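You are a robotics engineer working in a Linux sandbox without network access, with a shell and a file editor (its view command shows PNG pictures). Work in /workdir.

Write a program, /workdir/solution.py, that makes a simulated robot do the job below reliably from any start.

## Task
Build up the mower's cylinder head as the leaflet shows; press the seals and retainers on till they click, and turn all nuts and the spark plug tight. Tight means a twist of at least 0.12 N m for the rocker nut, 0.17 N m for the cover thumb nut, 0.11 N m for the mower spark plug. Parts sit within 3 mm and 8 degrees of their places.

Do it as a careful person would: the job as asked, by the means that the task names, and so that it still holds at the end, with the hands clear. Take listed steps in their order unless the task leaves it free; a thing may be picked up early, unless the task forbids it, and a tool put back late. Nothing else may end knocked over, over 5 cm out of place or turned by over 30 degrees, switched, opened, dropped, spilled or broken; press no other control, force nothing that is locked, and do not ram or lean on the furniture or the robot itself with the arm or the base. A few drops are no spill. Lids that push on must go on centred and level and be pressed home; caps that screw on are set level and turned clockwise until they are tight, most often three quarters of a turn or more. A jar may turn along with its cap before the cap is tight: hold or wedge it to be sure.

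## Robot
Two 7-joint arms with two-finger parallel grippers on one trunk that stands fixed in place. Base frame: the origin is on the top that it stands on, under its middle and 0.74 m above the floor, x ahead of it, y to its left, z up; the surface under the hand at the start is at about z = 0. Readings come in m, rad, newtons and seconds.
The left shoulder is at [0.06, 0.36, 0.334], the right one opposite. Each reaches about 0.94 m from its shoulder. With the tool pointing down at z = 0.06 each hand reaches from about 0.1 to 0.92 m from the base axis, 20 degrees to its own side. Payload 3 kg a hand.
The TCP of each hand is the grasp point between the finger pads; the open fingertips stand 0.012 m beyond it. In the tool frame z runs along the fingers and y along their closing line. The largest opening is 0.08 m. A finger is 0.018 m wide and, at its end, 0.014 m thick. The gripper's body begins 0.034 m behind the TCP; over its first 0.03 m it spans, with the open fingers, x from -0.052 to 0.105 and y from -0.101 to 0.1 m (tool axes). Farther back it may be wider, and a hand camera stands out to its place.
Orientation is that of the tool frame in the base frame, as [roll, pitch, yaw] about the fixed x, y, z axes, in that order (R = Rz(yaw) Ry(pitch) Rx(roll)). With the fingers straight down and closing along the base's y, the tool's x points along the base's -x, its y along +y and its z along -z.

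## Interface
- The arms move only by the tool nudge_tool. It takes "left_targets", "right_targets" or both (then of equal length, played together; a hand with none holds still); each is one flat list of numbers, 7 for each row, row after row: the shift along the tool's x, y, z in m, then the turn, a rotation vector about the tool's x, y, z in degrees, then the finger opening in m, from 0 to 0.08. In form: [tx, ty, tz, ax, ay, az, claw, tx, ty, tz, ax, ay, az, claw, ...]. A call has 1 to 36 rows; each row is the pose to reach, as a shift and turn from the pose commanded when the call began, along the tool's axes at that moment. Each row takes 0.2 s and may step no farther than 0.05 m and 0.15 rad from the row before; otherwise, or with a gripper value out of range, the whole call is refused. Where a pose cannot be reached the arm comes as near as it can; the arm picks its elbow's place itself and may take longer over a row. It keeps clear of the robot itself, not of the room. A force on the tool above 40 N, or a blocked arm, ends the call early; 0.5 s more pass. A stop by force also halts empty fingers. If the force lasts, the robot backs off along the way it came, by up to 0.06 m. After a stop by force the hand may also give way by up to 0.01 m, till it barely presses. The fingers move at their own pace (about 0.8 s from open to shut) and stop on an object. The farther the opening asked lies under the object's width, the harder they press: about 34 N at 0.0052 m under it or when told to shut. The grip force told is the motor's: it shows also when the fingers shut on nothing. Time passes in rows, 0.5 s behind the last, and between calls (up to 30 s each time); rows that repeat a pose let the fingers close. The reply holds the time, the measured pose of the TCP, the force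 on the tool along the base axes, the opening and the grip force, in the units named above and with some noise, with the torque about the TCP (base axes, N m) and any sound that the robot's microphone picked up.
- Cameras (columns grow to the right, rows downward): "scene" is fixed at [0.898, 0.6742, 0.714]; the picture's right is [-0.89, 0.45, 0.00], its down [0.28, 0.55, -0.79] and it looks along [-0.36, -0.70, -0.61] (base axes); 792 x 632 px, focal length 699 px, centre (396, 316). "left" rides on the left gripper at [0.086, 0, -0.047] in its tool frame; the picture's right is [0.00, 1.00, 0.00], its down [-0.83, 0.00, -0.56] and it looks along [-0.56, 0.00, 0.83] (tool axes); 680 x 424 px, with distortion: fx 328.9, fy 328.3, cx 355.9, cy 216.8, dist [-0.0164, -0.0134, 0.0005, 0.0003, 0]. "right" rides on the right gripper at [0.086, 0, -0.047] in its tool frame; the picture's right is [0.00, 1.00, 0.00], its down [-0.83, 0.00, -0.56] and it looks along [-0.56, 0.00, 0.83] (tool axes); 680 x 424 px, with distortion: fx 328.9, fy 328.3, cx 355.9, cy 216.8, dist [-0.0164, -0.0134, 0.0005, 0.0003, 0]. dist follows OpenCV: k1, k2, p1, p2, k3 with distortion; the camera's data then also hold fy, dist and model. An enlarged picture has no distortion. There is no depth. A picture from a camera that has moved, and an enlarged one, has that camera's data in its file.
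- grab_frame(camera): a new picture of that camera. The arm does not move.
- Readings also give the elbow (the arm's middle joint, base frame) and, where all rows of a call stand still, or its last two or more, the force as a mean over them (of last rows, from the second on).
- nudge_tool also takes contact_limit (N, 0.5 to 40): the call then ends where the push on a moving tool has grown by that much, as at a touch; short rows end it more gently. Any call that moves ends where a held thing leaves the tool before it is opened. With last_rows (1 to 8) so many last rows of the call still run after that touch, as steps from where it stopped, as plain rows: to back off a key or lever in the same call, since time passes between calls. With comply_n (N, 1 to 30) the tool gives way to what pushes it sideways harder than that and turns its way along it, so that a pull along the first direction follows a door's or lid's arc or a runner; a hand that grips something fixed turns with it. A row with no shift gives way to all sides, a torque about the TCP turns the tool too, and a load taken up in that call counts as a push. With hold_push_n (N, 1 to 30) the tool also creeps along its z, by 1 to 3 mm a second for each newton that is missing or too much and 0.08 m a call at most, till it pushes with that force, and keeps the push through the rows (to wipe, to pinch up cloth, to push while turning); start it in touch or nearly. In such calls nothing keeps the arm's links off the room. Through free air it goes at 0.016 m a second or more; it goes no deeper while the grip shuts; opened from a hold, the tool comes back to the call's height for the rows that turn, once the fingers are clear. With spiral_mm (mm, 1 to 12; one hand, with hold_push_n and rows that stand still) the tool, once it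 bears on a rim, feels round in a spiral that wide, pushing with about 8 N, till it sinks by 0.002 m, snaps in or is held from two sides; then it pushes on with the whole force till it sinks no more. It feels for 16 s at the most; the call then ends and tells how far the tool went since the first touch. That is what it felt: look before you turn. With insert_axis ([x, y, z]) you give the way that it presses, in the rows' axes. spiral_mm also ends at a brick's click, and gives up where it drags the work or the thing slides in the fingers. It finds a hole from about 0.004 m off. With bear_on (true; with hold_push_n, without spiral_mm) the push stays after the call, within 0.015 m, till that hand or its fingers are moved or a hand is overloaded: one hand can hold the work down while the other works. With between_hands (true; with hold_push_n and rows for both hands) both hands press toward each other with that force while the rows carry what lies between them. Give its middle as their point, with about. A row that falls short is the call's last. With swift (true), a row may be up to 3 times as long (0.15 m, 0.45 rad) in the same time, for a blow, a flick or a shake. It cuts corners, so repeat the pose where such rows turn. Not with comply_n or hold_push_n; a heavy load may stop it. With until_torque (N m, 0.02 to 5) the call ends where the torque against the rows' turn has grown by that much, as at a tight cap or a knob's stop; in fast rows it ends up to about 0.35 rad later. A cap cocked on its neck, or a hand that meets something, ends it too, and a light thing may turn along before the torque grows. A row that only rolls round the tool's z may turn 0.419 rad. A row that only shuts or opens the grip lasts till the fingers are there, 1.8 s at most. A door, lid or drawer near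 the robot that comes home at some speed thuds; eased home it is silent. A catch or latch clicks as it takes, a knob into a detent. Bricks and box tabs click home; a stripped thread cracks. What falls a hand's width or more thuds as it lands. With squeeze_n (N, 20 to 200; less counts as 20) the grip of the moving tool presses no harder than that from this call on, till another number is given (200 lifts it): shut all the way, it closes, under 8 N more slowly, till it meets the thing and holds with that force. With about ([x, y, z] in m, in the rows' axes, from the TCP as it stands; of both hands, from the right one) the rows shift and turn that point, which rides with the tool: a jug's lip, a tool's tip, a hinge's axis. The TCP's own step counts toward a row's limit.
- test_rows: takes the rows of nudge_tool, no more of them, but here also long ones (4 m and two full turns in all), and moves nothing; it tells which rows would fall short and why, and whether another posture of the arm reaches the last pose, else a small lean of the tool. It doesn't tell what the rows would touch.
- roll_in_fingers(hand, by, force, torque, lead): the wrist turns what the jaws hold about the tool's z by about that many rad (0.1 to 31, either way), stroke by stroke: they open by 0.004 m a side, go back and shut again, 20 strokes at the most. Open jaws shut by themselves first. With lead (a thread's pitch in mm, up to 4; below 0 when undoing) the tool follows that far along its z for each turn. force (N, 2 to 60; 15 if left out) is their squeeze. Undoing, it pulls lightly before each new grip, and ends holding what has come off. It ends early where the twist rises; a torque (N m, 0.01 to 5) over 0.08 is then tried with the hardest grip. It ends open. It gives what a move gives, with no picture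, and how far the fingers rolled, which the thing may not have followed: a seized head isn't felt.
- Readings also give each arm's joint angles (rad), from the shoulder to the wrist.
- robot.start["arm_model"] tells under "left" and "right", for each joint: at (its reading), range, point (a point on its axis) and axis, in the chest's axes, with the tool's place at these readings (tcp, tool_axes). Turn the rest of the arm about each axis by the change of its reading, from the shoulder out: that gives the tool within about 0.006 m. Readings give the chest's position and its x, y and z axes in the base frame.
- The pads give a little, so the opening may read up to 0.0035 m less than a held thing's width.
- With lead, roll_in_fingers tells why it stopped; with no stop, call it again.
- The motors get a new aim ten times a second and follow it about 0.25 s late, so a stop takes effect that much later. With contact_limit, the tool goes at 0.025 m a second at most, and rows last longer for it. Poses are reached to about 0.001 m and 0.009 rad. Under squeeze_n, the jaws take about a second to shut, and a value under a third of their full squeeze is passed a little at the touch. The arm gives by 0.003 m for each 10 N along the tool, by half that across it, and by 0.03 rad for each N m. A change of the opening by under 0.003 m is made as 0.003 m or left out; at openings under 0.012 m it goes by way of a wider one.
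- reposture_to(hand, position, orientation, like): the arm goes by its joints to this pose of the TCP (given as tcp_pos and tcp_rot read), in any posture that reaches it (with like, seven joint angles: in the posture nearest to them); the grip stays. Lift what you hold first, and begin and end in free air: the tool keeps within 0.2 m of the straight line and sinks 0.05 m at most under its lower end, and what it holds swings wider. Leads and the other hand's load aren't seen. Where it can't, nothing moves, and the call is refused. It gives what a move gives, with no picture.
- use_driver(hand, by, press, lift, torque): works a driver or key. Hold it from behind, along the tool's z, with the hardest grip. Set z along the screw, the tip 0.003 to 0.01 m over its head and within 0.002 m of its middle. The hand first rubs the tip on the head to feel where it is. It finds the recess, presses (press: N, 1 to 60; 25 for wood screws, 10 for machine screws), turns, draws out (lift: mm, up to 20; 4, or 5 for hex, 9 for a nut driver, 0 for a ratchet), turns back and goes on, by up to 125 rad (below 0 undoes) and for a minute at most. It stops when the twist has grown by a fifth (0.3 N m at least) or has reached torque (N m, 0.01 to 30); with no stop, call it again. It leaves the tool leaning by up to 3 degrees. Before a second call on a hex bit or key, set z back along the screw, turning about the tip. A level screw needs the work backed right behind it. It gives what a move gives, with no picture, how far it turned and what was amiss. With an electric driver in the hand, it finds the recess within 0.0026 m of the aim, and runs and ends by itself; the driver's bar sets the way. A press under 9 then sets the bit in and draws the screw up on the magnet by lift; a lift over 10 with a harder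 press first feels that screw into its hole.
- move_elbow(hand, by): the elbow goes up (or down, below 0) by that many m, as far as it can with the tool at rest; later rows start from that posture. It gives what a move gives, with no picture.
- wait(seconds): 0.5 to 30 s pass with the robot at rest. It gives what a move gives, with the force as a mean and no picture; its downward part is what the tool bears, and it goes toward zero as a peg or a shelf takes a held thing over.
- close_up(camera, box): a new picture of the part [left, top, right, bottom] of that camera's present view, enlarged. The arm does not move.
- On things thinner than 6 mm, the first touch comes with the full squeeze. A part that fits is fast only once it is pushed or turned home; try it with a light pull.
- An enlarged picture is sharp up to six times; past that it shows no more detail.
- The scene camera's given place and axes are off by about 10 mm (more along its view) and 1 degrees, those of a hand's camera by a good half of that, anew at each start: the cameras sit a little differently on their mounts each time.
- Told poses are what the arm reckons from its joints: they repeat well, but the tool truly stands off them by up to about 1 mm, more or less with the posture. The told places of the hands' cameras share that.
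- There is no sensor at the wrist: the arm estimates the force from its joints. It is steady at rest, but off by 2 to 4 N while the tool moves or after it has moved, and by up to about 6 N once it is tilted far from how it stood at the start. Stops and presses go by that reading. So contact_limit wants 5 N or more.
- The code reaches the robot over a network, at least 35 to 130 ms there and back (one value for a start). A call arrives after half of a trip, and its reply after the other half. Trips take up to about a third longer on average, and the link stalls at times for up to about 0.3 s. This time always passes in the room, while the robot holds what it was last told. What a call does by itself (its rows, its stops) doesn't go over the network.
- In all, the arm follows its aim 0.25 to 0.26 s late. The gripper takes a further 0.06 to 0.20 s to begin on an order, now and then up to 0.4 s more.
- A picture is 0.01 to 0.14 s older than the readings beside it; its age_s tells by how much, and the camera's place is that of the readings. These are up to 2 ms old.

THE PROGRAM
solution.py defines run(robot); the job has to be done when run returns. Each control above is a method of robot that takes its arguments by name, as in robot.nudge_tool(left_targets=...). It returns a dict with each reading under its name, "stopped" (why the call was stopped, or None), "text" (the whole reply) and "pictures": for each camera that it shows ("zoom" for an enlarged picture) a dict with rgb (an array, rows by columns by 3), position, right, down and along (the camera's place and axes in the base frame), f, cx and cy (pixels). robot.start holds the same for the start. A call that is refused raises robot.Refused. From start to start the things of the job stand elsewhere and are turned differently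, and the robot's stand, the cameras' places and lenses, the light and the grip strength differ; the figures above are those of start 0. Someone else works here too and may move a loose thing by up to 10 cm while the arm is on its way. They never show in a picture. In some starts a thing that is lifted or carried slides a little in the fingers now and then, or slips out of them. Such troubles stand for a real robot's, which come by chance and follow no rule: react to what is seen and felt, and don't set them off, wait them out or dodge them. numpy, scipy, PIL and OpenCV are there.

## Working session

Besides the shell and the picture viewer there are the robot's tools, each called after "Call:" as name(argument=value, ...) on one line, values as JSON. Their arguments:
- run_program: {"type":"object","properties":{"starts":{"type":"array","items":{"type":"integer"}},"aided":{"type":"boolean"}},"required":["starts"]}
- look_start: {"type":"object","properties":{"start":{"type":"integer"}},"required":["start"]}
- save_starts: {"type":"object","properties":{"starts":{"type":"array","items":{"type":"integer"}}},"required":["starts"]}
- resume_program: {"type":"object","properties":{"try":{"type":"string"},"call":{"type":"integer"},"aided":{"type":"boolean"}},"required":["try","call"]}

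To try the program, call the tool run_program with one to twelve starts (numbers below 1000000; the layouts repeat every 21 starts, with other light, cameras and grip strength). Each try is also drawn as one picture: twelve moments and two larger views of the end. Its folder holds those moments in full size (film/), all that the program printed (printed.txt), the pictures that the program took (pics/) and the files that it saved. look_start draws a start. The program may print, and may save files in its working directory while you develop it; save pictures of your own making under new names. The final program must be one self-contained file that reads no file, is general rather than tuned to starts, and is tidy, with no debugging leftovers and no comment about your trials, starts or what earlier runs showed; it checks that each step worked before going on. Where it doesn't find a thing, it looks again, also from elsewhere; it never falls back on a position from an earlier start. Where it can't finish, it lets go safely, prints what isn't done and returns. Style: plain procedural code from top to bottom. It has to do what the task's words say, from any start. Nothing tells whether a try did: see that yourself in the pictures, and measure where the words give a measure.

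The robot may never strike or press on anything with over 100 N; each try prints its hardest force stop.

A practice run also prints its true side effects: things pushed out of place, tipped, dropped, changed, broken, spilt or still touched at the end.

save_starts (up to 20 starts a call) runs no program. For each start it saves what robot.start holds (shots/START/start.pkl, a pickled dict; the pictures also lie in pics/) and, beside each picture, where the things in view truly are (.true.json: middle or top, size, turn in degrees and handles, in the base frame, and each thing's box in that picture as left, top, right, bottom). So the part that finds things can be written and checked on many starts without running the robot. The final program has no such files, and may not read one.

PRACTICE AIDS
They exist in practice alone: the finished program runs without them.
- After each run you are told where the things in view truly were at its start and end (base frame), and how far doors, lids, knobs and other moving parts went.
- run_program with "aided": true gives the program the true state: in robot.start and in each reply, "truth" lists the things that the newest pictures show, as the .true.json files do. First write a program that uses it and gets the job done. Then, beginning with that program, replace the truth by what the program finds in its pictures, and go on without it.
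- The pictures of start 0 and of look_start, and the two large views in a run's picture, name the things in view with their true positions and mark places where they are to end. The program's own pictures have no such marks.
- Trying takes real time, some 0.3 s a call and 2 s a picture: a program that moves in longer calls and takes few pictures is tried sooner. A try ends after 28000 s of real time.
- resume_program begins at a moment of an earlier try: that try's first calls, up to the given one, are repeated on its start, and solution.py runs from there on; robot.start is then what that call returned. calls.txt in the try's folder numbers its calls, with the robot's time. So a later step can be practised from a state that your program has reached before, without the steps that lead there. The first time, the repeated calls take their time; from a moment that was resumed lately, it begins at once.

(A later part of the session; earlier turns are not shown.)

```bash
cd /workdir; cat src/e_fallen* src/f_fetch*
```

```text
# ---------------------------------------------------------------- parts that have fallen

# rolls: the turns about its x axis at which a part may come to rest. hold: the height on it at which
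# it is taken to stand it up again. tips: the lean from which it falls over. also: a second colour.
FALLS = {
    'seal': dict(rolls=(0, 90, 180), hold=6, tips=50, also='neutral'),
    'spring': dict(rolls=(0, 90), hold=19, tips=39),
    'retainer': dict(rolls=(0, 90, 180), hold=7, tips=75),
    'plate': dict(rolls=(0, 155), hold=1.4, tips=85),
    'pushrod': dict(rolls=(90, 78), hold=80, tips=0),
    'rocker': dict(rolls=(0, 90, -90, 180), hold=10.5, tips=35),
    'rocker nut': dict(rolls=(0, 90, 180), hold=9, tips=40),
    'gasket': dict(rolls=(0,)),
    'cover': dict(rolls=(0,)),
    'thumb nut': dict(rolls=(0, 85, 180), hold=26, tips=25, also='warm'),
    'plug': dict(rolls=(90,), hold=50, tips=0),
}
OTHER_END = {'spring': pose(z=30, roll=180), 'pushrod': pose(z=94, roll=180)}  # alike at both ends
TABLE = slab(box(-215, 275, -585, 585), 0.1, -1, 0, flat=True)  # measured from the head


def toppled(thing):
    return thing['pose'][2, 2] < 0.85


def colours_of(kind):
    return {colour_of(kind), FALLS[kind].get('also', colour_of(kind))}


def resting(kind, frame):
    """A part turned as in a pose, with its middle over the origin and its lowest point level with it."""
    points = apply(frame, SKINS[kind])
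    return pose(*-(points.min(0) + points.max(0))[:2] / 2, -points[:, 2].min()) @ frame


def bare_faces(shot, things):
    """For each pixel the height of the flat face that it should show, or nan at and near all else."""
    pieces = [(piece, thing['pose']) for thing in things for piece in SHAPES[thing['kind']]]
    pieces.sort(key=lambda entry: entry[1][2, 3] + entry[0]['top'])
    heights = np.full(shot['rgb'].shape[:2], np.nan)
    border = np.ones((9, 9), np.uint8)
    for piece, frame in [(TABLE, raised(state['head'][shot['hand']], -DECK))] + pieces:
        face = dict(piece, bottom=piece['top'])
        heights[cv2.dilate(silhouette(shot, [face if 'bottom' not in piece else piece], frame), border) > 0] = np.nan
        if piece.get('flat'):
            heights[cv2.erode(silhouette(shot, [face], frame), border) > 0] = frame[2, 3] + piece['top']
    heights[cv2.dilate(silhouette(shot, fingers(shot['opening']), shot['tool']), border, iterations=3) > 0] = np.nan
    return heights


def strays(shot, kind, things):
    """Spots where a picture has something on a face that should be bare, each with its promise."""
    heights = bare_faces(shot, things)
    edges = (np.abs(edge_field(shot)) > 0.62) & ~np.isnan(heights)
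    colour = cv2.dilate(coloured(shot, colour_of(kind)), np.ones((3, 3)))
    count, labels = cv2.connectedComponents(cv2.dilate(edges.astype(np.uint8), np.ones((5, 5))))
    lens = np.array([[shot['f'], 0, shot['cx']], [0, shot['fy'], shot['cy']], [0, 0, 1]])
    eye, found = eye_of(shot), []
    for label in range(1, count):
        patch = edges & (labels == label)
        if patch.sum() > 20:
            pixel = np.argwhere(patch).mean(0)[None, None, ::-1] + 0.5
            ray = eye[:3, :3] @ [*cv2.undistortPoints(pixel, lens, np.array(shot['dist'])).ravel(), 1]
            floor = np.median(heights[patch])
            spot = place_of(eye) + ray * (floor + 7 - eye[2, 3]) / ray[2] - [0, 0, 7]
            found.append(((colour[patch].mean() + 0.2) * min(patch.sum(), 100), spot))
    return found


def attitudes(shot, kind, spot, search):
    """For each way that a part may lie, the poses near a spot that best suit a picture from above."""
    guesses = []
    for roll in FALLS[kind]['rolls']:
        lying = resting(kind, pose(roll=roll))
        step = 360 if kind in ROUND and roll % 180 == 0 else 4 if kind in ('pushrod', 'gasket', 'cover') else 10
        rated = []
        for yaw in range(0, 360, step):
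            frame = pose(*spot, yaw) @ lying
            points, along, weights = outline(shot, kind, frame)
            span = search * pixel_scale(shot, frame)
            shift, score = peak(edge_scores(shot, *drawn(shot, frame, points, along), weights, span)
                                + colour_scores(shot, colours_of(kind), kind, frame, span))
            rated.append((score, yaw, shifted(shot, frame, shift)))
        for _ in range(2):
            if rated:
                _, yaw, frame = max(rated, key=lambda entry: entry[:2])
                guesses.append(frame)
                rated = [entry for entry in rated if abs(wrap(entry[1] - yaw)) > 40]
    return guesses


def side_views(hand, spot):
    """Two tool poses from which the camera has a slanting view of a spot."""
    things, target, views = obstacles(hand), spot[None] + [0, 0, 8], []
    options = [aim(hand, spot, 330, yaw, 0) for yaw in range(-180, 180, 20)]
    for view in sorted(options, key=lambda view: abs(wrist_roll(hand, view))):
        eye = place_of(view @ state['mount'][hand])
        if (len(views) < 2 and reachable(hand, view) and clearance(apply(view, PALM), things) > 25
                and all(abs(wrap(yaw_of(view) - yaw_of(other))) > 70 for other in views)
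                and not any(hidden(target, eye, SHAPES[t['kind']], t['pose'])[0] for t in fixtures(hand))):
            views.append(view)
    return views


def rate(shots, kind, guess, floor):
    """Fits one way that a part may lie. It scores by the length of edge and the colour that bear it out."""
    leeway = 1 if kind in ROUND and abs(guess[2, 2]) > 0.9 else 6
    spread = (2, 2, 0.3 * leeway, leeway, leeway / 3, 6 * (leeway > 1))
    others = [thing for thing in obstacles(shots[0]['hand']) if thing['kind'] != kind]
    frame, match = fit(shots, kind, guess, spread, 2, middle_of(kind, guess), others)
    length = sum(outline(shot, kind, frame, others)[2].sum() for shot in shots)
    face = silhouette(shots[0], SHAPES[kind][:1], frame) > 0
    colour = (coloured(shots[0], colour_of(kind)) * face).sum() / (face.sum() + 1)
    afloat = apply(frame, SKINS[kind])[:, 2].min() - floor
    merit = match + 0.5 * min(colour, 0.7) - 0.8 - 0.05 * np.clip(abs(afloat) - 1.2, 0, 3)
    note('  rate', angle_between(frame, pose()), match, colour, afloat, length, merit * length)  #dev
    return merit * length, dict(kind=kind, pose=raised(frame, max(0, -afloat)), shot=shots[0], spread=spread,
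                                floor=floor + afloat * (afloat > 2.5), stray=True)


def examine(hand, kind, spot):
    """Finds out from three sides how a part lies at a spot. Gives it, or None if it is not there."""
    size = norm(SKINS[kind] - SKINS[kind].mean(0), axis=1).max()
    search = 10 + 0.4 * size
    region = spot + np.vstack([at_height(box(-1, 1, -1, 1), z) for z in (0, 0.4)]) * (size + search)
    use(hand)
    look_down(hand, *spot[:2], 330)
    shots = [picture(hand, region)]
    guesses = attitudes(shots[0], kind, spot, search)
    for view in side_views(hand, spot):
        travel(hand, view, 80, view[2, 3])
        shots.append(picture(hand, region))
    for shot in shots: seen('examine', shot, kind, pose(*spot), 0, obstacles(hand), pose(*spot), [state['robot'].truth(kind, True)] if shot is shots[0] else '')  #dev
    rated = [rate(shots, kind, guess, spot[2]) for guess in guesses]
    score, best = max(rated, key=lambda entry: entry[0])
    note('examined', kind, score, place_of(middle_of(kind, best['pose'])), angle_between(best['pose'], pose()))  #dev
    return best if score > 0 else None


def search_for(kind, shots, known):
    """Examines what the pictures show besides the known things, until it proves to be a fallen part."""
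    spots = [entry for shot in shots for entry in strays(shot, kind, fixtures(shot['hand']) + known)]
    for shot in shots: seen('search', shot, kind, pose(), 0, fixtures(shot['hand']) + known, pose(), len(spots))  #dev
    tried = []
    for _, spot in sorted(spots, key=lambda entry: -entry[0]):
        if len(tried) < 4 and all(norm(spot - other) > 25 for other in tried):
            tried.append(spot)
            thing = examine(hand_at(spot), kind, spot)
            if thing:
                state['things'] = [other for other in state['things']
                                   if other['kind'] not in FALLS or distance(other, thing) > 12] + [thing]
                return True
    return False
# ---------------------------------------------------------------- taking parts

# grip: height of the TCP over the part's foot. width: what the jaws read on it. The others are heights
# of the foot over the deck: where it can first touch, where the hand gets it, and where it belongs.
PARTS = {
    'seal': dict(grip=14, width=13.6, entry=44, rest=8, seat=6),
    'spring': dict(grip=30, width=23.6, entry=44, rest=2, seat=0),
    'retainer': dict(grip=14.5, width=23.3, entry=44, rest=28.5, seat=27),
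    'plate': dict(grip=22, width=5.2, entry=61, rest=9.5, seat=0),
    'pushrod': dict(grip=87, width=5.3, entry=3, rest=-49.5, seat=-50.5),
    'rocker': dict(grip=14, width=20.6, entry=61, rest=39, seat=39),
    'rocker nut': dict(grip=14, width=16.7, entry=61, rest=60, seat=54),
    'gasket': dict(grip=12.5, width=10.9, entry=20, rest=23, seat=0),
    'cover': dict(grip=93, width=25.2, entry=69, rest=4, seat=4),
    'thumb nut': dict(grip=32, width=21.5, entry=17, rest=15, seat=8),
    'plug': dict(grip=48, width=12, entry=-24.6, rest=-29.3, seat=-35.3),
}
TURNED = ('plate', 'rocker', 'gasket', 'cover')  # parts whose turn about the vertical matters
PLUG_TILT = 35  # the hand leans away from the cover while it holds the plug


def grips(kind, awkward):
    """Tool poses in a part's frame, each with a cost. Awkward ones only serve to move it aside."""
    height = PARTS[kind]['grip']
    yaws = (0, 180) if kind in ('plate', 'rocker') else range(-180, 180, 10)
    if kind == 'gasket':
        return [(tool(54 * strip, along, height - 12 - lean / 8, 90 * s, lean=-lean * strip * s) @ pose(z=-12),
                 abs(along) / 4 + 2 * (strip != s) + lean)
                for strip in BOTH for s in BOTH for along in (0, 12, -12, 24, -24) for lean in (0, 5, 10, 15, 25)]
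    if awkward:
        return [(tool(z=max(height, 16) - 7 + rise, yaw=yaw, tilt=tilt) @ pose(aside, 0, -7),
                 abs(tilt) / 8 + abs(aside) + rise)
                for yaw in yaws for tilt in (0, 15, -15, 30, -30, 45) for aside in (0, 4, -4) for rise in (0, 2, 4)]
    if kind == 'plate':
        return [(tool(4, 0, height, yaw), 0) for yaw in yaws]  # off the middle, to pass the posts
    tilts = {'pushrod': (0, 10, 20, 30, 40), 'cover': (0, 8, 16, 24), 'plug': (PLUG_TILT, PLUG_TILT + 8)}.get(kind, (0,))
    return [(tool(z=height, yaw=yaw, tilt=tilt), (tilt - tilts[0]) / 5 + (kind == 'cover') * abs(abs(yaw) - 90) / 20)
            for yaw in yaws for tilt in tilts]


def tilt_when_upright(held):
    """The tool's tilt at which a part that lies so in its frame would stand upright."""
    return np.degrees(np.arctan2(held[0, 2], -held[2, 2]))


def can_right(kind, grip):
    """Whether the jaws' line is an axis about which a part can be turned back onto its foot."""
    return abs(grip[2, 1]) < 0.2 and (kind not in TURNED or abs(grip[0, 1]) > 0.97)


def righting_grips(thing, awkward):
    """Tool poses in a toppled part's frame, each with a cost. The good ones can turn it a quarter turn."""
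    kind, frame = thing['kind'], thing['pose']
    inverted = frame[2, 2] < -0.7
    heading = yaw_of(middle_of(kind, frame)) + 90 if inverted else np.degrees(np.arctan2(frame[1, 2], frame[0, 2]))
    turns = range(0, 360, 15 if awkward or inverted and kind in ROUND else 180)
    found = []
    for end in (pose(), OTHER_END[kind]) if kind in OTHER_END else (pose(),):
        point = apply(frame @ end, [0, 0, FALLS[kind]['hold']])
        over = max(2.0, point[2] - thing['floor'] - 0.7)
        for tilt in (-28, -16, 0, 15, 30, 42, 50):
            sine, cosine = abs(np.sin(np.radians(tilt))), np.cos(np.radians(tilt))
            deep = np.clip((over - 9 * sine) / cosine, min(3, over / (sine + cosine)), 8)
            aside = np.sign(tilt) * max(0, 9 - (over - deep * cosine) / max(sine, 0.01))
            for turn in turns:
                grip = inv(frame) @ tool(*point, heading + turn, tilt) @ pose(aside, 0, deep - TIP)
                upright = tilt_when_upright(inv(grip) @ end)
                needed = wrap(upright - 90 * np.sign(upright) * inverted)
                short = abs(needed - np.clip(needed, -28, 52))
                if not can_right(kind, grip):
                    short = 50 + abs(tilt) / 4 + abs((turn + 45) % 90 - 45)
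                if awkward or short < 24:
                    found.append((grip @ pose(y=span_between(kind, grip).mean()), short / 2))
    return found


def span_between(kind, grip):
    """Where along the jaws' line a part begins and ends between the pads."""
    points = apply(inv(grip), SKINS[kind])
    between = points[(np.abs(points[:, 0]) < 12) & (points[:, 2] < TIP + 3), 1]
    return np.array([between.min(), between.max()])


def width_in(thing, grip):
    """What the jaws should read on a thing."""
    return np.ptp(span_between(thing['kind'], grip)) - 1 if toppled(thing) else PARTS[thing['kind']]['width']


def gripper_points(frame, opening):
    return apply(frame, np.vstack([skin(fingers(opening)), PALM]))


def gripper_room(hand, frame, opening, things, floor=0.0):
    """How far the open gripper and the wrist stay from things; nothing if they would be on the floor."""
    points = np.vstack([gripper_points(frame, opening), wrist_points(hand, frame)])
    points[:, 2] = np.where(points[:, 2] > floor + 0.3, np.maximum(points[:, 2], floor + 4), points[:, 2])
    return clearance(points, things) if points[:, 2].min() > min(floor, 0) + 0.3 else 0.0


def plan_grip(hand, thing, awkward=False, apart=()):
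    """The best way to take a thing: the tool's pose in its frame and the opening, or None."""
    kind, frame = thing['kind'], thing['pose']
    floor = thing.get('floor', min(0, frame[2, 3]))
    others = [other for other in obstacles(hand, thing, *apart)
              if (distance(other, thing) < 320 or other['kind'] == 'leaflet')
              and not (other['kind'] == 'board' and kind == 'gasket')]
    options = [(cost + abs(wrist_roll(hand, frame @ grip)) / 60, grip)
               for grip, cost in (righting_grips(thing, awkward) if toppled(thing) else grips(kind, awkward))
               if reachable(hand, frame @ grip) and width_in(thing, grip) < 71]
    best, least = None, np.inf
    for cost, grip in sorted(options, key=lambda option: option[0]):
        for margin, extra in ((13, 0), (7, 3)):
            if cost + extra < least:
                opening = min(80, width_in(thing, grip) + margin)
                gap = gripper_room(hand, frame @ grip, opening, others, floor)
                if gap > (1.5 if awkward else 2.5) and cost + extra + max(0, 9 - gap) < least:
                    best, least = (grip, opening), cost + extra + max(0, 9 - gap)
< truncated lines 271-289 >
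...):
    """Examines a thing that may not be standing as it did at first."""
    forget(thing)
    spot = place_of(middle_of(thing['kind'], thing['pose']))
    thing = examine(hand, thing['kind'], np.array([*spot[:2], thing.get('floor', table_height(hand))]))
    state['things'] += [thing] if thing else []
    return thing


def look_at(hand, thing):
    """Looks at a thing from straight above. Gives it with its exact pose, or None if it is not there."""
    kind = thing['kind']
    if thing.get('stray'):
        return look_again(hand, thing)
    use(hand)
    look_down(hand, *place_of(thing['pose'])[:2] + [35 * ('socket' in thing), 0], 330)
    scan([picture(hand)])
    near = [other for other in state['things'] if other['kind'] == kind and distance(other, thing) < 30]
    if not near:
        return None
    thing = min(near, key=lambda other: distance(other, thing))
    shot = picture(hand, around(kind, thing['pose'], 12))
    spread = (2, 2, 0.3, *[1.5 * ('socket' in thing)] * 2, 8 if kind == 'plug' else 3 * (kind in TURNED))
    fits = [fit([shot], kind, thing['pose'] @ pose(yaw=turn), spread, 6, others=obstacles(hand, thing))
            for turn in {'plate': (0, 180), 'rocker': (0, 180), 'plug': (0, 15, 30, 45)}.get(kind, (0,))]
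    frame, match = max(fits, key=lambda entry: entry[1])
    seen('above', shot, kind, frame, match, obstacles(hand, thing), thing['pose'], [f[1] for f in fits])  #dev
    if 'socket' not in thing and (match < (0.85 if state['fallen'] else 0.38) or kind in state['fallen']):
        return look_again(hand, thing)
    if match < 0.5 and 'socket' in thing:
        forget(thing)
        return None
    thing.update(pose=frame, shot=shot, spread=spread)
    return thing


def carrying_height(kind):
    """A height of the TCP at which a part clears the head and all that is on it."""
    covered = any(fitted == 'cover' for fitted, _ in state['fitted'])
    return DECK + (101 if covered else 69) + PARTS[kind]['grip'] + 18


def gripping(hand, kind):
    return state['opening'][hand] == 0 and abs(width(hand) - (state['load'] or PARTS[kind])['width']) < 2.6


def check_grip(hand, kind):
    if not gripping(hand, kind):
        raise Trouble('the %s is not in the hand' % kind)


def close_on(hand, thing, goal):
    """Lowers the open fingers round a part and shuts them. It is then the load."""
    kind, grip = thing['kind'], inv(thing['pose']) @ goal
    move(hand, raised(goal, 28))
    if feel(hand, goal, 8) and feel(hand, goal, 8) and not alike(tcp(hand), goal, 2, 2):
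        raise Trouble('something is in the way of the %s' % kind)
    settle(hand, goal)
    if not alike(tcp(hand), goal, 2.5, 2):
        raise Trouble('the hand does not get down to the %s' % kind)
    jaws(hand, 0)
    note('shut', kind, width(hand), state[hand + '_grasp_force'], place_of(inv(goal) @ tcp(hand)))  #dev
    forget(thing)
    if (width(hand) < 3) if toppled(thing) else abs(width(hand) - PARTS[kind]['width']) > 2.6:
        lose(kind, thing['pose'])
        raise Trouble('the fingers did not close on the %s' % kind)
    held = inv(tcp(hand)) @ thing['pose']
    held[1, 3] = inv(grip)[1, 3]
    if kind in OTHER_END and grip[2, 3] < OTHER_END[kind][2, 3] / 2:
        held = held @ OTHER_END[kind]
    state['load'] = dict(kind=kind, hand=hand, held=held, origin=thing,
                         width=width(hand) if toppled(thing) else PARTS[kind]['width'])


def take(hand, thing, grip, opening):
    """Takes a thing that was just looked at and lifts it."""
    kind, frame, others = thing['kind'], thing['pose'], obstacles(hand, thing)
    travel(hand, raised(frame @ grip, 50), opening, carrying_height('thumb nut'))
    shot = picture(hand, around(kind, frame, 10))
    if 'shot' in thing and not toppled(thing) and (in_view(shot, frame, others) or 'socket' in thing):
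        there, match = fit([shot], kind, frame, thing['spread'], 4, others=others)
        seen('before', shot, kind, there, match, others, frame)  #dev
        if match < 0.35 or norm(place_of(there) - place_of(frame)) > (6 if 'socket' in thing else 4):
            if 'socket' in thing:
                forget(thing)
            raise Trouble('the %s is no longer where it was' % kind)
        if not thing.get('stray'):
            spread = np.add(thing['spread'], [0, 0, 1, 0, 0, 0])
            frame = thing['pose'] = fit([thing['shot'], shot], kind, frame, spread, 2, others=others)[0]
    if 'socket' in thing:
        state['homes'][kind] = thing
    close_on(hand, thing, frame @ grip)
    state['fixed'] += [other for other in state['things'] if other['kind'] == 'board' and kind == 'gasket']
    move(hand, raised(tcp(hand), 45), step=15)
    check_grip(hand, kind)
    if not toppled(thing):
        look_in_hand()


def look_in_hand():
    """Looks how the load lies in the fingers, and takes note if it has moved in them."""
    kind, hand, held = (state['load'][key] for key in ('kind', 'hand', 'held'))
    check_grip(hand, kind)
    shot = picture(hand, around(kind, tcp(hand) @ held, 12))
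    pivot, guess, others = shot['tool'] @ pose(z=6), shot['tool'] @ held, fixtures(hand)
    spread = np.array([0.5, 0.5, 1, 0.5, 1.5, 1.5 * (kind in TURNED or kind == 'plug')])
    starts = [raised(guess, -drop) for drop in (0, 3, 6, 9, 12)]
    starts += [pivot @ pose(roll=roll) @ inv(pivot) @ guess for roll in (5, -5, 10, -10) if kind == 'gasket']
    fits = [fit([shot], kind, start, spread, 2.5 if kind == 'pushrod' else 1.5, pivot, others) for start in starts]
    if max(match for _, match in fits) < 0.6:
        starts = [pivot @ pose(pitch=pitch) @ inv(pivot) @ guess for pitch in (0, 8, -8, 16, -16)]
        fits += [fit([shot], kind, start, spread * [3, 1, 4, 2, 2, 1], 8, pivot, others) for start in starts]
    frame, match = max(fits, key=lambda entry: entry[1] + 0.06 * (entry is fits[0]) - 0.003 * angle_between(entry[0], guess))
    seen('in hand', shot, kind, frame, match, others, guess, turn_of(inv(guess) @ frame))  #dev
    if match < 0.3:
        raise Trouble('the %s does not lie in the hand as it should' % kind)
    if kind == 'pushrod' or not alike(frame, guess, 2.2 if kind in ('spring', 'plug') else 1.3, 2.5):
        state['load']['held'] = inv(shot['tool']) @ frame


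def stance():
    """The load over the origin, as upright as the hand gets it near the table, and how it will settle."""
    kind, held, origin = (state['load'][key] for key in ('kind', 'held', 'origin'))
    if not toppled(origin):
        return [pose(yaw=-yaw_of(inv(held)))] * 2
    if not can_right(kind, inv(held)):
        return [resting(kind, pose(yaw=-yaw_of(origin['pose'] @ inv(held))) @ origin['pose'])] * 2
    upright = tilt_when_upright(held)
    wanted = upright - 90 * np.sign(upright) * (kind in state['homes'])
    for tilt in np.linspace(np.clip(wanted, -45, 72), np.clip(wanted, -24, 46), 10):
        frame = resting(kind, tool(tilt=tilt) @ held)
        drop = max(0, 1.5 - gripper_points(frame @ inv(held), 40)[:, 2].min())
        if drop < 7:
            break
    settled = upright - 90 * np.sign(upright - tilt) * (abs(upright - tilt) > FALLS[kind]['tips'])
    return raised(frame, drop), resting(kind, tool(tilt=settled) @ held)


def free_place(next_hand, blocked):
    """Where on the table to let go of the load, with room to take it again, and the thing it is then."""
    kind, hand, held = (state['load'][key] for key in ('kind', 'hand', 'held'))
    things, body, here = obstacles(hand), SKINS[kind], dict(pose=tcp(hand) @ held)
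    loosed, settled = stance()
    spots = np.mgrid[380:606:25, -475:476:25].reshape(2, -1).T + [0, state['head'][hand][1, 3]]
    for x, y in sorted(spots, key=lambda spot: norm(spot - place_of(here['pose'])[:2])):
        for turn in (0, 45, -45, 90, -90, 135, -135, 180):
            place = pose(x, y, table_height(hand), yaw_of(tcp(hand)) + turn)
            thing = dict(kind=kind, pose=place @ settled, floor=place[2, 3], stray=True)
            goal = place @ loosed @ inv(held)
            if (blocked and distance(thing, blocked) < distance(here, blocked) + 45 or not within_reach(next_hand, thing)
                    or clearance(apply(thing['pose'], body), things) < (30 if toppled(thing) else 25)):
                break
            if (reachable(hand, goal) and gripper_room(hand, raised(goal, 2), state['load']['width'] + 16, things) > 12
                    and plan_grip(next_hand, thing)):
                return place @ loosed, thing
    raise Trouble('there is no free place for the %s' % kind)


def socket_place():
    """The load's pose in its socket, turned so that the hand has room, or None if it can't get it there."""
    kind, hand, held = (state['load'][key] for key in ('kind', 'hand', 'held'))
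    if kind not in state['homes'] or not -53 < tilt_when_upright(held) < 77 or abs(held[1, 2]) > 0.2:
        return None
    foot, things = place_of(state['homes'][kind]['pose']), obstacles(hand)
    things = [thing for thing in things if thing.get('socket') != state['homes'][kind]['socket']]
    rooms = [(gripper_room(hand, pose(*foot, yaw) @ inv(held), state['load']['width'] + 13, things), pose(*foot, yaw))
             for yaw in range(0, 360, 15) if reachable(hand, pose(*foot, yaw) @ inv(held))]
    return max(((min(gap, 12) - abs(wrist_roll(hand, frame @ inv(held))) / 30, frame) for gap, frame in rooms if gap > 1.5),
               key=lambda entry: entry[0], default=(0, None))[1]


def put_down(next_hand, blocked=None):
    """Stands the load back in its socket, or on the table away from the thing that it blocked."""
    kind, hand, held = (state['load'][key] for key in ('kind', 'hand', 'held'))
    frame = socket_place()
    frame, thing = free_place(next_hand, blocked) if frame is None else (frame, state['homes'][kind])
    note('put down', kind, place_of(frame), angle_between(frame, pose()), tilt_when_upright(held), yaw_of(frame @ inv(held)))  #dev
    travel(hand, raised(frame, 38 if 'socket' in thing else 14) @ inv(held), height=carrying_height(kind) + 25)
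    check_grip(hand, kind)
    if 'socket' in thing:
        lower(frame)
        state['sockets'].add(thing['socket'])
    else:
        feel(hand, raised(frame, -1) @ inv(held))
    release(13)
    state['offered'] = False
    move(hand, raised(tcp(hand), 60))
    state['things'] = [other for other in state['things'] if other.get('socket', 0) != thing.get('socket')] + [thing]


def lower(goal):
    """Lowers the load to a pose, feeling for the hole where it catches. Tells whether it got there."""
    kind, hand, held = (state['load'][key] for key in ('kind', 'hand', 'held'))
    for action in ('feel', 'feel', 'spiral', 'feel', 'spiral', 'feel'):
        if action == 'feel':
            feel(hand, raised(tcp(hand), goal[2, 3] - 2 - (tcp(hand) @ held)[2, 3]))
        else:
            play_rows(hand, [[0] * 7] * 3, hold_push_n=8, spiral_mm=3, insert_axis=(-tcp(hand)[2, :3]).tolist())
        miss = place_of(tcp(hand) @ held) - place_of(goal)
        note('lowered', action, miss, state[hand + '_ft_force'])  #dev
        check_grip(hand, kind)
        if miss[2] < (3.3 if action == 'spiral' else 2.2):
            return True
        if norm(miss[:2]) > 2.8:
            break
    return False


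def release(margin):
    load, state['load'] = state['load'], None
    jaws(load['hand'], min(80, load['width'] + margin))


def movers(thing, hand):
    """The parts that it helps to move if a hand can't take a thing well, the best first."""
    near = [other for other in state['things']
            if other is not thing and other['kind'] in PARTS and distance(other, thing) < 260]
    near.sort(key=lambda other: distance(other, thing))
    yield from (other for other in near if plan_grip(hand, thing, apart=[other]))
    yield thing
    yield from (other for other in near if plan_grip(hand, thing, True, [other]))


def make_room(thing, next_hand):
    """Moves a part to where a hand can take it well, or else a part that is in its way."""
    for mover in (mover for mover in movers(thing, next_hand) if 'socket' not in mover):
        for hand in sorted(HANDS, key=lambda hand: -SIDE[hand] * mover['pose'][1, 3]):
            if plan_grip(hand, mover, True):
                note('make room', mover['kind'], hand)  #dev
                goal = (next_hand, None) if mover is thing else (hand, thing)
                mover = look_at(hand, mover)
                plan = mover and plan_grip(hand, mover, True)
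                if plan:
                    take(hand, mover, *plan)
                    put_down(*goal)
                return
    raise Trouble('there is no way to get hold of the %s' % thing['kind'])


def find_lost():
    """Looks for a lost part in its socket, where it was seen last, and then all over the table."""
    (kind, spot), state['lost'] = state['lost'], None
    home, hand = state['homes'].get(kind), hand_at(spot)
    if home:
        state['sockets'].add(home['socket'])
        if look_at(hand_at(place_of(home['pose'])), home):
            return
        state['things'] = [thing for thing in state['things'] if thing.get('socket') != home['socket']]
        state['sockets'].discard(home['socket'])
    use(hand)
    look_down(hand, *spot[:2], 440)
    if not search_for(kind, [picture(hand)], state['things']):
        search_for(kind, overview(hand) + overview(other_hand(hand)), state['things'])


def look_everywhere(hand, kind, shift):
    """Looks all over the table for a kind of part, standing or not."""
    shots = overview(other_hand(hand), shift) + overview(hand, shift)
    scan(shots)
    if not any(thing['kind'] == kind for thing in state['things']):
        search_for(kind, shots, [thing for thing in state['things'] if thing['kind'] not in ROUND or shift == 0])


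def fetch(hand, kind):
    """Finds a part of a kind and takes it upright."""
    if state['lost']:
        find_lost()
    shifts = [0, -130, 130]
    for _ in range(14):
        known = [thing for thing in state['things'] if thing['kind'] == kind]
        if not known and not shifts:
            break
        if not known:
            look_everywhere(hand, kind, shifts.pop(0))
            continue
        known.sort(key=lambda thing: (not thing.get('stray'), plan_grip(hand, thing) is None,
                                      -SIDE[hand] * thing['pose'][1, 3]))
        thing = look_at(hand, known[0]) if within_reach(hand, known[0]) else known[0]
        if thing is None:
            continue
        plan = within_reach(hand, thing) and 'shot' in thing and plan_grip(hand, thing)
        if not plan:
            make_room(thing, hand)
            continue
        note('plan', kind, yaw_of(thing['pose'] @ plan[0]), angle_between(tool(), thing['pose'] @ plan[0]), plan[1])  #dev
        take(hand, thing, *plan)
        if not toppled(thing):
            return
        put_down(hand)
    state['sockets'] |= {socket for socket in SOCKETS if socket[0] == kind}
    raise Trouble('no %s is to be found' % kind)
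```

```bash
cd /workdir; cat src/g_fit*; cat devrun.py; cat brief.py; cat build.py
```

```text
# ---------------------------------------------------------------- fitting parts

# In the leaflet's order: the part, the hand, its place on the head, and the tool's yaw there.
STEPS = (
    [(kind, 'left', -30, 26 * s, 0) for kind in ('seal', 'spring', 'retainer') for s in BOTH]
    + [('plate', 'left', 12, 0, 0)]
    + [(kind, 'left', u, 26 * s, 0) for kind, u in (('pushrod', 24), ('rocker', 0), ('rocker nut', 0)) for s in BOTH]
    + [('gasket', 'right', 0, 0, 90), ('cover', 'right', 0, 0, 90), ('thumb nut', 'right', 0, -80, 90),
       ('thumb nut', 'left', 0, 80, -90), ('plug', 'left', 94, 0, 0)])

PRESSED = {'seal': 9, 'retainer': 12}  # the opening at which the fingertips bear on them

# Height of the TCP over the deck, the tool's tilt, the turn of one stroke, the turns that run the
# part down and draw it tight, and the twist wanted in N m.
THREADS = {
    'rocker nut': dict(height=72.5, tilt=0, sweep=270, turns=8.2, twist=0.12),
    'thumb nut': dict(height=46, tilt=0, sweep=70, turns=7.4, twist=0.17),
    'plug': dict(height=18, tilt=PLUG_TILT, sweep=84, turns=6.3, twist=0.11),
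}


def seat_for(axis, kind, height):
    """The load's pose on its place at a height, turned so that the tool has the yaw meant for it."""
    grip_yaw = yaw_of(inv(state['load']['held']))
    if kind in ('gasket', 'cover'):
        grip_yaw = 90 if grip_yaw > 0 else -90
    return axis @ pose(z=height, yaw=0 if kind in ('plate', 'rocker') else -grip_yaw)


def set_on(hand, kind, axis):
    """Carries the load to its place and lowers it as far as the hand gets it."""
    part = PARTS[kind]
    for _ in range(3):
        hover = seat_for(axis, kind, part['entry'] + 3)
        travel(hand, raised(hover, 10) @ inv(state['load']['held']), height=carrying_height(kind))
        state['offered'] = True
        look_in_hand()
        settle(hand, hover @ inv(state['load']['held']), 0.5)
        check_grip(hand, kind)
        note('hover', place_of(inv(hover) @ tcp(hand) @ state['load']['held']), place_of(state['load']['held']))  #dev
        if kind == 'gasket' or lower(seat_for(axis, kind, part['rest'])) or state['clicked']:
            return
        move(hand, raised(hover, 10) @ inv(state['load']['held']), step=10)
    raise Trouble('the %s does not go down onto its place' % kind)


def press(hand, kind, axis, height):
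    """Pushes a seal or a retainer from a height down its stem with the fingertips until it clicks."""
    top = max(piece['top'] for piece in SHAPES[kind]) + TIP
    over = axis @ tool(z=height + top + 8)
    for _ in range(2):
        if state['clicked']:
            return
        move(hand, over)
        jaws(hand, PRESSED[kind])
        settle(hand, over)
        feel(hand, axis @ tool(z=PARTS[kind]['seat'] + top - 2))
        for _ in range(30):
            stopped = play_rows(hand, [[0, 0, 1.6, 0, 0, 0, PRESSED[kind]]] * 2)['stopped']
            left = (inv(axis) @ tcp(hand))[2, 3] - top - PARTS[kind]['seat']
            firm = stopped or state[hand + '_ft_force'][2] > 34
            if state['clicked'] or firm or left < -5:
                break
        note('pressed', state['clicked'], left, state[hand + '_ft_force'])  #dev
        move(hand, raised(over, 12), step=10)
    if not state['clicked'] and not (firm and abs(left) < 2):
        raise Trouble('the %s did not click' % kind)


def turned_about(axis, frame, angle):
    """A pose turned clockwise about an upright axis."""
    return axis @ pose(yaw=-angle) @ inv(axis) @ frame


def start_thread(hand, kind, axis):
    """Turns a nut or the plug in the hand until a light pull shows that its thread has taken."""
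    for _ in range(3):
        start = tcp(hand)
        follow(hand, [turned_about(axis, start, angle) for angle in range(7, 36, 7)])
        turned = tcp(hand)
        follow(hand, [raised(turned, 4)] * 3)
        rise = tcp(hand)[2, 3] - turned[2, 3]
        note('pull', rise, state[hand + '_ft_force'])  #dev
        check_grip(hand, kind)
        if rise < 2.2:
            play_rows(hand, [[*(-4 * tcp(hand)[2, :3]), 0, 0, 0, 0]])
            return
        settle(hand, raised(start, 5))
        if not lower(seat_for(axis, kind, PARTS[kind]['rest'])):
            break
    raise Trouble('the thread of the %s does not take' % kind)


def stroke_start(hand, kind, axis, sweep):
    """Where a stroke begins. The long ones on the rocker nuts use most of the wrist's range."""
    middle = axis @ tool(z=THREADS[kind]['height'], tilt=THREADS[kind]['tilt'])
    return turned_about(axis, middle, wrist_roll(hand, middle) * (kind == 'rocker nut') - sweep / 2)


def turning_rows(tilt, sweep, step, opening):
    """Rows that turn a tilted tool clockwise about the vertical."""
    down = np.array([-np.sin(np.radians(tilt)), 0, np.cos(np.radians(tilt))])
    return [[0, 0, 0, *(down * angle), opening] for angle in np.linspace(0, sweep, int(np.ceil(sweep / step)) + 1)]


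def run_down(hand, kind, axis, turns):
    """Grips, turns, lets go and turns back, for so many turns. On a tight part the full grip slips."""
    tilt, sweep = THREADS[kind]['tilt'], THREADS[kind]['sweep']
    step, opening = 8.4 if tilt else 24, PARTS[kind]['width'] + 8
    stroke = turning_rows(tilt, sweep, step, 0) + turning_rows(tilt, sweep, step, opening)[::-1]
    left, stops = int(np.ceil(turns * 360 / sweep)), 0
    while left > 0 and stops < 6:
        if state['opening'][hand] == 0:
            jaws(hand, opening)
        settle(hand, stroke_start(hand, kind, axis, sweep), 1.2)
        count = min(36 // len(stroke), left) if left > 8 else 1
        if play_rows(hand, stroke * count)['stopped']:
            stops += 1
            jaws(hand, opening)
        else:
            left -= count
        note('stroke', left, state['robot'].spin(kind, axis))  #dev


def resists(hand, kind, axis):
    """Whether a slow stroke on a nut meets the twist that is wanted."""
    thread = THREADS[kind]
    settle(hand, stroke_start(hand, kind, axis, 60), 1.2)
    jaws(hand, 0)
    check_grip(hand, kind)
    stopped = play_rows(hand, turning_rows(0, 60, 10, 0)[1:], until_torque=thread['twist'])['stopped']
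    jaws(hand, PARTS[kind]['width'] + 8)
    note('resists', bool(stopped), state['robot'].spin(kind, axis))  #dev
    return bool(stopped)


def flats_resist(hand, axis):
    """Turns the plug by its hexagon. Once it is tight, its corners pry the jaws apart."""
    start = axis @ tool(z=-8, yaw=30, tilt=40)
    jaws(hand, 36)
    settle(hand, raised(start, max(0, tcp(hand)[2, 3] - start[2, 3])), 1.2)
    feel(hand, start, 8)
    settle(hand, start, 1.2)
    play_rows(hand, [[0] * 7] * 2, squeeze_n=26)
    widths = [width(hand)]
    while len(widths) < 11 and widths[-1] < min(widths) + 1.3:
        play(hand, [turned_about(axis, start, 7 * len(widths))])
        widths.append(width(hand))
    play_rows(hand, [[0, 0, 0, 0, 0, 0, 36]], squeeze_n=200)
    note('flats', widths, state['robot'].spin('plug', axis))  #dev
    if not 19 < min(widths) < 24:
        raise Trouble('the hexagon of the plug is not between the fingers')
    return widths[-1] >= min(widths) + 1.3


def screw(hand, kind, axis):
    start_thread(hand, kind, axis)
    release(8)
    run_down(hand, kind, axis, THREADS[kind]['turns'])
    if not any(flats_resist(hand, axis) if kind == 'plug' else resists(hand, kind, axis) for _ in range(8)):
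        raise Trouble('the %s does not come tight' % kind)
    if kind != 'plug':
        run_down(hand, kind, axis, 0.5)


def painted(shot, kind, frame):
    """How much of a part's upper rim has its colour in a picture. Steel and black parts always pass."""
    if kind not in LOOKS or LOOKS[kind][0] == 'neutral':
        return 1.0
    face = SHAPES[kind][0]
    pixels = project(shot, apply(frame, at_height(face['points'] - 2 * face['normals'], face['top'])))
    return cv2.remap(coloured(shot, LOOKS[kind][0]), pixels[None].astype(np.float32), None, cv2.INTER_LINEAR).mean()


def in_place(frame, seat):
    error = inv(seat) @ frame
    return norm(error[:2, 3]) < 2.5 and abs(error[2, 3]) < 3.6 and angle_between(frame, seat) < 5


def locate(hand, kind, seat):
    """Looks for a part on or over its seat, from other sides too if need be. Gives its pose or None."""
    part, others = PARTS[kind], fixtures(hand)
    lifts = np.arange(0, part['entry'] - part['seat'] + 5, 7)
    spread = (0.7, 0.7, 3, 2, 2, 8 if kind == 'plug' else 3 * (kind in TURNED))
    target = place_of(seat) * [1, 1, 0] + [0, 0, DECK + 30]
    best, least = None, 0.5
    for turn in (0, 55, -55):
        if turn or norm(place_of(tcp(hand)) - target) > 150:
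            travel(hand, aim(hand, target, 270 if kind in ('gasket', 'cover') else 220, turn, 15), 40, 250)
        else:
            move(hand, raised(tcp(hand), 55))
        shot = picture(hand, np.vstack([around(kind, seat, 12), around(kind, raised(seat, lifts[-1]), 0)]))
        for lift in lifts:
            frame, match = max((fit([shot], kind, raised(seat, lift) @ pose(yaw=yaw), spread, 4, others=others)
                                for yaw in ((0, 15, 30, 45) if kind == 'plug' else (0,))), key=lambda entry: entry[1])
            colour = painted(shot, kind, frame)
            if lift == 0 or match > 0.5: seen('seated', shot, kind, frame, match, others, seat, [*turn_of(inv(seat) @ frame), colour])  #dev
            if match > 0.5 and colour > 0.15 and in_place(frame, seat):
                return frame
            if match > least and colour > 0.15:
                best, least = frame, match
    return best


def free_hand(hand):
    """Puts down what a hand still holds, or else opens it, and lifts it clear."""
    if state['load'] and state['load']['hand'] == hand:
        try:
            state['load']['width'] = max(width(hand), 5)
            check_grip(hand, state['load']['kind'])
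            put_down(hand)
        except Trouble:
            if width(hand) > 3:
                feel(hand, raised(tcp(hand), -tcp(hand)[2, 3]))
            lose(state['load']['kind'], tcp(hand))
        state['load'] = None
    if tcp(hand)[2, 3] < 230 or state['opening'][hand] == 0:
        jaws(hand, min(80, width(hand) + 10))
        move(hand, raised(tcp(hand), max(0, 230 - tcp(hand)[2, 3])))


def bring(hand, kind, axis, found):
    """Gets a part onto its place and makes it fast. found is its pose if it is on the head already."""
    if found is not None and kind in PRESSED:
        travel(hand, axis @ tool(z=90), height=carrying_height(kind))
        press(hand, kind, axis, (inv(axis) @ found)[2, 3] + 2)
        return
    if found is not None and kind in THREADS:
        goal = axis @ tool(z=max((inv(axis) @ found)[2, 3] + PARTS[kind]['grip'], THREADS[kind]['height']),
                           tilt=THREADS[kind]['tilt'])
        travel(hand, raised(goal, 40), PARTS[kind]['width'] + 8, carrying_height(kind))
        close_on(hand, dict(kind=kind, pose=raised(axis, (inv(axis) @ found)[2, 3])), goal)
        lower(seat_for(axis, kind, PARTS[kind]['rest']))
    elif found is not None:
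        thing = dict(kind=kind, pose=found)
        plan = plan_grip(hand, thing)
        if not plan:
            raise Trouble('the %s sits askew and cannot be taken again' % kind)
        take(hand, thing, *plan)
        set_on(hand, kind, axis)
    else:
        fetch(hand, kind)
        set_on(hand, kind, axis)
    if kind in THREADS:
        screw(hand, kind, axis)
        return
    release(13 if kind in ('gasket', 'cover') else 8.5)
    if kind in PRESSED:
        press(hand, kind, axis, PARTS[kind]['rest'])


def fit_part(kind, hand, u, v, yaw):
    """One step of the leaflet, tried again as long as there is hope."""
    axis = state['head'][hand] @ pose(u, v, 0, yaw)
    seat = state['head'][hand] @ pose(u, v, PARTS[kind]['seat'])
    state.update(clicked=False, offered=False)
    found, fast = None, False
    for attempt in range(10):
        if attempt == 2:
            state['fallen'].add(kind)
        try:
            bring(hand, kind, axis, found)
            fast = True
        except Trouble as trouble:
            print('%s: %s' % (kind, trouble))
            note('TROUBLE', trouble, state['robot'].truth(kind, True))  #dev
            act('grab_frame', camera='scene')  #dev
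            note('  truth', state['robot'].truth(kind, True))  #dev
            fast = state['clicked'] or kind not in PRESSED and kind not in THREADS
            for either in HANDS:
                free_hand(either)
        if state['offered']:
            use(hand)
            found = locate(hand, kind, seat)
            state['offered'] = found is not None
            if found is not None:
                state['lost'] = None
            elif not state['lost']:
                lose(kind, seat)
            if found is not None and fast and in_place(found, seat):
                note('DONE', kind, state['robot'].truth(kind))  #dev
                state['fitted'].append((kind, inv(state['head'][hand]) @ seat))
                return
            note('DOUBT', kind, found is not None, state['robot'].truth(kind))  #dev
    raise Trouble('the %s could not be fitted' % kind)


def run(robot):
    begin(robot)
    try:
        state['wanted'] = {step[0] for step in STEPS}
        survey()
        for index, step in enumerate(STEPS):
            state['wanted'] = {later[0] for later in STEPS[index:]}
            note('STEP', *step)  #dev
            fit_part(*step)
    except Trouble as trouble:
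        print('Stopped: %s.' % trouble)
    for hand in HANDS:
        try:
            free_hand(hand)
            park(hand)
        except Trouble as trouble:
            print('The %s hand is not parked: %s.' % (hand, trouble))
    missing = [step[0] for step in STEPS[len(state['fitted']):]]
    print('Not done: %s.' % ', '.join(missing) if missing else 'The cylinder head is built up.')
import sys; sys.path.insert(0,'/workdir')
import harness, shutil
def run(robot):
    shutil.copy('/workdir/prog.py','prog.py'); P=harness.load('prog.py'); robot=harness.Logged(robot); harness.attach(P,robot); P.run(robot)
import sys,re
def brief(d,lo=0,hi=1e9,full=False):
    out=''; last=None
    for l in open(d+'/log.txt'):
        n,c,w,t=l.rstrip().split(None,3); n=int(n); a=t.split()
        if not lo<=n<=hi: continue
        if a[0]=='stroke': last=a[2] if len(a)>2 else ''; continue
        if last is not None and a[0]!='!': out+=f' run:{last}'; last=None
        if a[0]=='STEP': out+=f'\n{n} {c}s {" ".join(a[1:-4])}:'; continue
        f=re.findall(r'-?\d+\.\d+',t)
        if a[0] in('scan','plan','both','hover','touch'): 
            if full: out+=f' |{t}'
            continue
        if a[0] in('rate','examine','search') and not full: continue
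        if a[0] in('above','before'): out+=f' {a[0][0]}{f[0][1:] if f[0]!="1.00" else 1}'+(f'({",".join(f[1:4])})' if max(abs(float(x)) for x in f[1:4])>1.5 else '')
        elif a[0] in('in','seated'): out+=f' {"h" if a[0]=="in" else "S"}{f[0][1:]}'+(f'({",".join(f[1:4])})' if max(abs(float(x)) for x in f[1:4])>1.4 else '')+(f'<{",".join(f[4:7])}>' if len(f)>6 and max(abs(float(x)) for x in f[4:7])>2.4 else '')+(f'c{f[7]}' if len(f)>7 and float(f[7])<.5 else '')
        elif a[0]=='shut': out+=f' w{float(f[0]):.1f}'
        elif a[0]=='lowered': out+=f' {"v" if a[1]=="feel" else "@"}{float(f[2]):.1f}'+(f'({f[0]},{f[1]})' if max(abs(float(x)) for x in f[:2])>1.2 else '')
        elif a[0]=='pressed': out+=f' P{a[1][0]}{f[0]}/{float(f[3]):.0f}N'
        elif a[0]=='pull': out+=f' pull{f[0]}/{float(f[3]):.0f}N'
        elif a[0]=='resists': out+=f' R{a[1][0]}{a[2]}'
        elif a[0]=='flats': out+=f' F{min(map(float,f)):.1f}-{float(f[-1]):.1f}x{len(f)} {a[-1]}'
        elif a[0]=='!':
            if 'it sank and bears' not in t and t.strip()!='! nudge_tool snap None' and 'twist' not in t and 'torque' not in t: out+=f' [!{n} {t[13:110]}]'
        elif a[0]=='DONE': out+=' ok'
        elif a[0] in('head','calibrated','leaflet'): out+=f' {a[0][:3]}{f[-1]}'
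        else: out+=f' [{n} {t[:230]}]'
    print('==',d,out)
if __name__=='__main__':
    ds=[a for a in sys.argv[1:] if '_' in a]; r=[int(a) for a in sys.argv[1:] if a.isdigit()]
    for d in ds: brief(d if d.startswith('runs') else 'runs/'+d,*r,full='-f' in sys.argv)
import glob,re,shutil
text='\n\n\n'.join(open(f).read().strip('\n') for f in sorted(glob.glob('src/[a-z]_*.py')))+'\n'
open('prog.py','w').write(text)
open('final.py','w').write(''.join(l for l in text.splitlines(True) if '#dev' not in l))
```

```bash
cd /workdir; sed -n 108,145p src/f_fetch.py; cat harness.py; nproc; ls runs | tail -20
```

```text
               for grip, cost in (righting_grips(thing, awkward) if toppled(thing) else grips(kind, awkward))
               if reachable(hand, frame @ grip) and width_in(thing, grip) < 71]
    best, least = None, np.inf
    for cost, grip in sorted(options, key=lambda option: option[0]):
        for margin, extra in ((13, 0), (7, 3)):
            if cost + extra < least:
                opening = min(80, width_in(thing, grip) + margin)
                gap = gripper_room(hand, frame @ grip, opening, others, floor)
                if gap > (1.5 if awkward else 2.5) and cost + extra + max(0, 9 - gap) < least:
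                    best, least = (grip, opening), cost + extra + max(0, 9 - gap)
    return best


def within_reach(hand, thing):
    return stretch(hand, tool(*place_of(thing['pose']) + [0, 0, PARTS[thing['kind']]['grip']])) < 690


def forget(thing):
    state['things'] = [other for other in state['things'] if other is not thing]
    state['sockets'].discard(thing.get('socket'))


def lose(kind, frame):
    """Takes note that a part has gone astray near a pose."""
    state['lost'] = (kind, place_of(frame))
    state['fallen'].add(kind)


def look_again(hand, thing):
    """Examines a thing that may not be standing as it did at first."""
    forget(thing)
    spot = place_of(middle_of(thing['kind'], thing['pose']))
    thing = examine(hand, thing['kind'], np.array([*spot[:2], thing.get('floor', table_height(hand))]))
    state['things'] += [thing] if thing else []
    return thing


def look_at(hand, thing):
"""Development only: wraps the robot so that replies are logged, and replays such logs."""
import pickle, time, cv2, numpy as np, importlib.util, sys, os, traceback
def load(path='/workdir/prog.py'):
    spec=importlib.util.spec_from_file_location('prog',path); m=importlib.util.module_from_spec(spec); spec.loader.exec_module(m); return m
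def pack(r):
    r=dict(r)
    if r.get('pictures'):
        r['pictures']={k:dict(p,rgb=cv2.imencode('.png',np.ascontiguousarray(p['rgb']))[1]) for k,p in r['pictures'].items()}
    return r
def unpack(r):
    r=dict(r)
    if r.get('pictures'): r['pictures']={k:dict(p,rgb=cv2.imdecode(p['rgb'],1)) for k,p in r['pictures'].items()}
    return r
class Logged:
    def __init__(s,robot):
        s._r=robot; s.start=robot.start; s.Refused=robot.Refused; s._f=open('replies.pkl','wb'); s.n=0; s.clock=0; s.last=robot.start
        pickle.dump(('start',{},pack(robot.start)),s._f)
    def __getattr__(s,name):
        def f(**kw):
            try: r=getattr(s._r,name)(**kw)
            except s.Refused as e:
                pickle.dump((name,kw,{'refused':str(e)}),s._f); s._f.flush(); raise
            s.n+=1; s.clock=r.get('clock',s.clock); s.last=r
            pickle.dump((name,kw,pack(r)),s._f); s._f.flush(); return r
        return f
def records(d):
    f=open(os.path.join(d,'replies.pkl'),'rb')
    while True:
        try: yield pickle.load(f)
        except EOFError: return
class End(BaseException): pass
class Replay:
    class Refused(Exception): pass
    def __init__(s,d):
        s._it=records(d); s.start=unpack(next(s._it)[2]); s.n=0; s.clock=0; s.last=s.start
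    def __getattr__(s,name):
        def f(**kw):
            try: n,k,r=next(s._it)
            except StopIteration: raise End('log ends')
            if n!=name: raise End(f'diverged at call {s.n+1}: log has {n}, program asks {name}')
            if 'refused' in r: raise s.Refused(r['refused'])
            s.n+=1; s.clock=r.get('clock',s.clock); s.last=unpack(r); return s.last
        return f
def overlay(P,shot,kind,frame,others=(),text='',k=1):
    im=cv2.resize(np.ascontiguousarray(shot['rgb'][:,:,::-1]),None,fx=k,fy=k,interpolation=cv2.INTER_CUBIC) if k!=1 else np.ascontiguousarray(shot['rgb'][:,:,::-1])
    pts,al,w=P.outline(shot,kind,frame,others)
    if len(pts):
        px,n=P.drawn(shot,frame,pts,al); off,tr=P.nearest_edges(shot,px,n,2.5)
        for a,o,t in zip(px,off,tr): cv2.circle(im,tuple(int(round(q)) for q in (a+.5)*k-.5),2,(0,255,0) if t>0 and abs(o)<2 else (0,0,255),-1)
    cv2.putText(im,text,(4,22),0,0.75,(0,255,255),2)
    return im
def mont(ims,cols,path,sc=1):
    ims=[cv2.resize(i,None,fx=sc,fy=sc,interpolation=cv2.INTER_AREA) for i in ims]
    h=max(i.shape[0] for i in ims); w=max(i.shape[1] for i in ims)
    M=np.zeros((-(-len(ims)//cols)*h,cols*w,3),np.uint8)
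    for k,i in enumerate(ims): M[k//cols*h:k//cols*h+i.shape[0],k%cols*w:k%cols*w+i.shape[1]]=i
    cv2.imwrite(path,M)
NAMES={'seal':'stem seal','spring':'valve spring','retainer':'spring retainer','plate':'guide plate','rocker':'rocker arm','rocker nut':'rocker nut','pushrod':'pushrod','gasket':'cork gasket','cover':'rocker cover','thumb nut':'cover thumb nut','plug':'spark plug'}
def _truth(s,kind,every=False):
    return [([round(c*1000) for c in t['centre']],t['yaw'],t['tilt'],[round(c*1000) for c in t['foot_top_z']]) for t in s.last.get('truth') or [] if NAMES[kind] in t['name'] and (every or t['centre'][2]>.06)]
Logged.truth=_truth; Replay.truth=_truth
def _spin(s,kind,axis):
    T=[t for t in s.truth(kind) if np.hypot(*(np.array(t[0][:2])-axis[:2,3]))<6]
    return f'{T[0][1]:.0f}/{T[0][3][0]}' if T else '-'
Logged.spin=_spin; Replay.spin=_spin
def fmt(x):
    if isinstance(x,np.ndarray): return '['+' '.join(f'{v:.1f}' for v in x.ravel())+']'
    if isinstance(x,(float,np.floating)): return f'{x:.2f}'
    if isinstance(x,list) and x and isinstance(x[0],(float,np.floating)): return '['+' '.join(f'{v:.2f}' for v in x)+']'
    return str(x)
def attach(P,robot,log='log.txt',fits='fits.pkl'):
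    f=open(log,'w'); g=open(fits,'wb'); t0=time.time()
    def note(*a): f.write(f'{robot.n:4d} {robot.clock:6.0f} {time.time()-t0:5.0f} '+' '.join(fmt(x) for x in a)+'\n'); f.flush()
    def seen(tag,shot,kind,frame,match,others,guess,extra=''):
        note(tag,kind,match,frame[:3,3]-guess[:3,3],extra)
        pickle.dump(dict(tag=tag,kind=kind,frame=frame,match=match,guess=guess,others=[dict(kind=o['kind'],pose=o['pose']) for o in others],mount=dict(P.state['mount']),head=dict(P.state['head']),tint=dict(P.state['table_tint']),shot={k:v for k,v in shot.items() if k in('hand','wide','opening','tool','call','f','fy','cx','cy','dist')}),g); g.flush()
    P.note=note; P.seen=seen
def fits(P,d):
    """the logged fits of a run, with their pictures"""
    F=[]; g=open(os.path.join(d,'fits.pkl'),'rb')
    while True:
        try: F.append(pickle.load(g))
        except EOFError: break
    want={f['shot']['call'] for f in F}; pics={}; n=0
    for name,kw,r in records(d):
        if name=='start' or 'refused' in r: continue
        n+=1
        if n in want: pics[n]=list(r['pictures'].values())[0]['rgb']
    for f in F: f['png']=pics[f['shot']['call']]; f['dir']=d
    return F
def shot_of(P,f):
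    s=dict(f['shot']); s['rgb']=cv2.imdecode(f['png'],1); s['smooth']=cv2.GaussianBlur(s['rgb'].astype(np.float32),(0,0),1.); P.state['mount']=dict(f['mount']); P.state['head']=f['head']; P.state['table_tint']=f.get('tint',{}); return s
2
021_start64
022_start1
022_start43
023_start15
023_start2
023_start5
023_start9
024_start3
024_start4
024_start6
024_start8
025_start10
025_start11
025_start12
025_start13
026_start0
027_start14
027_start16
027_start17
027_start19
```

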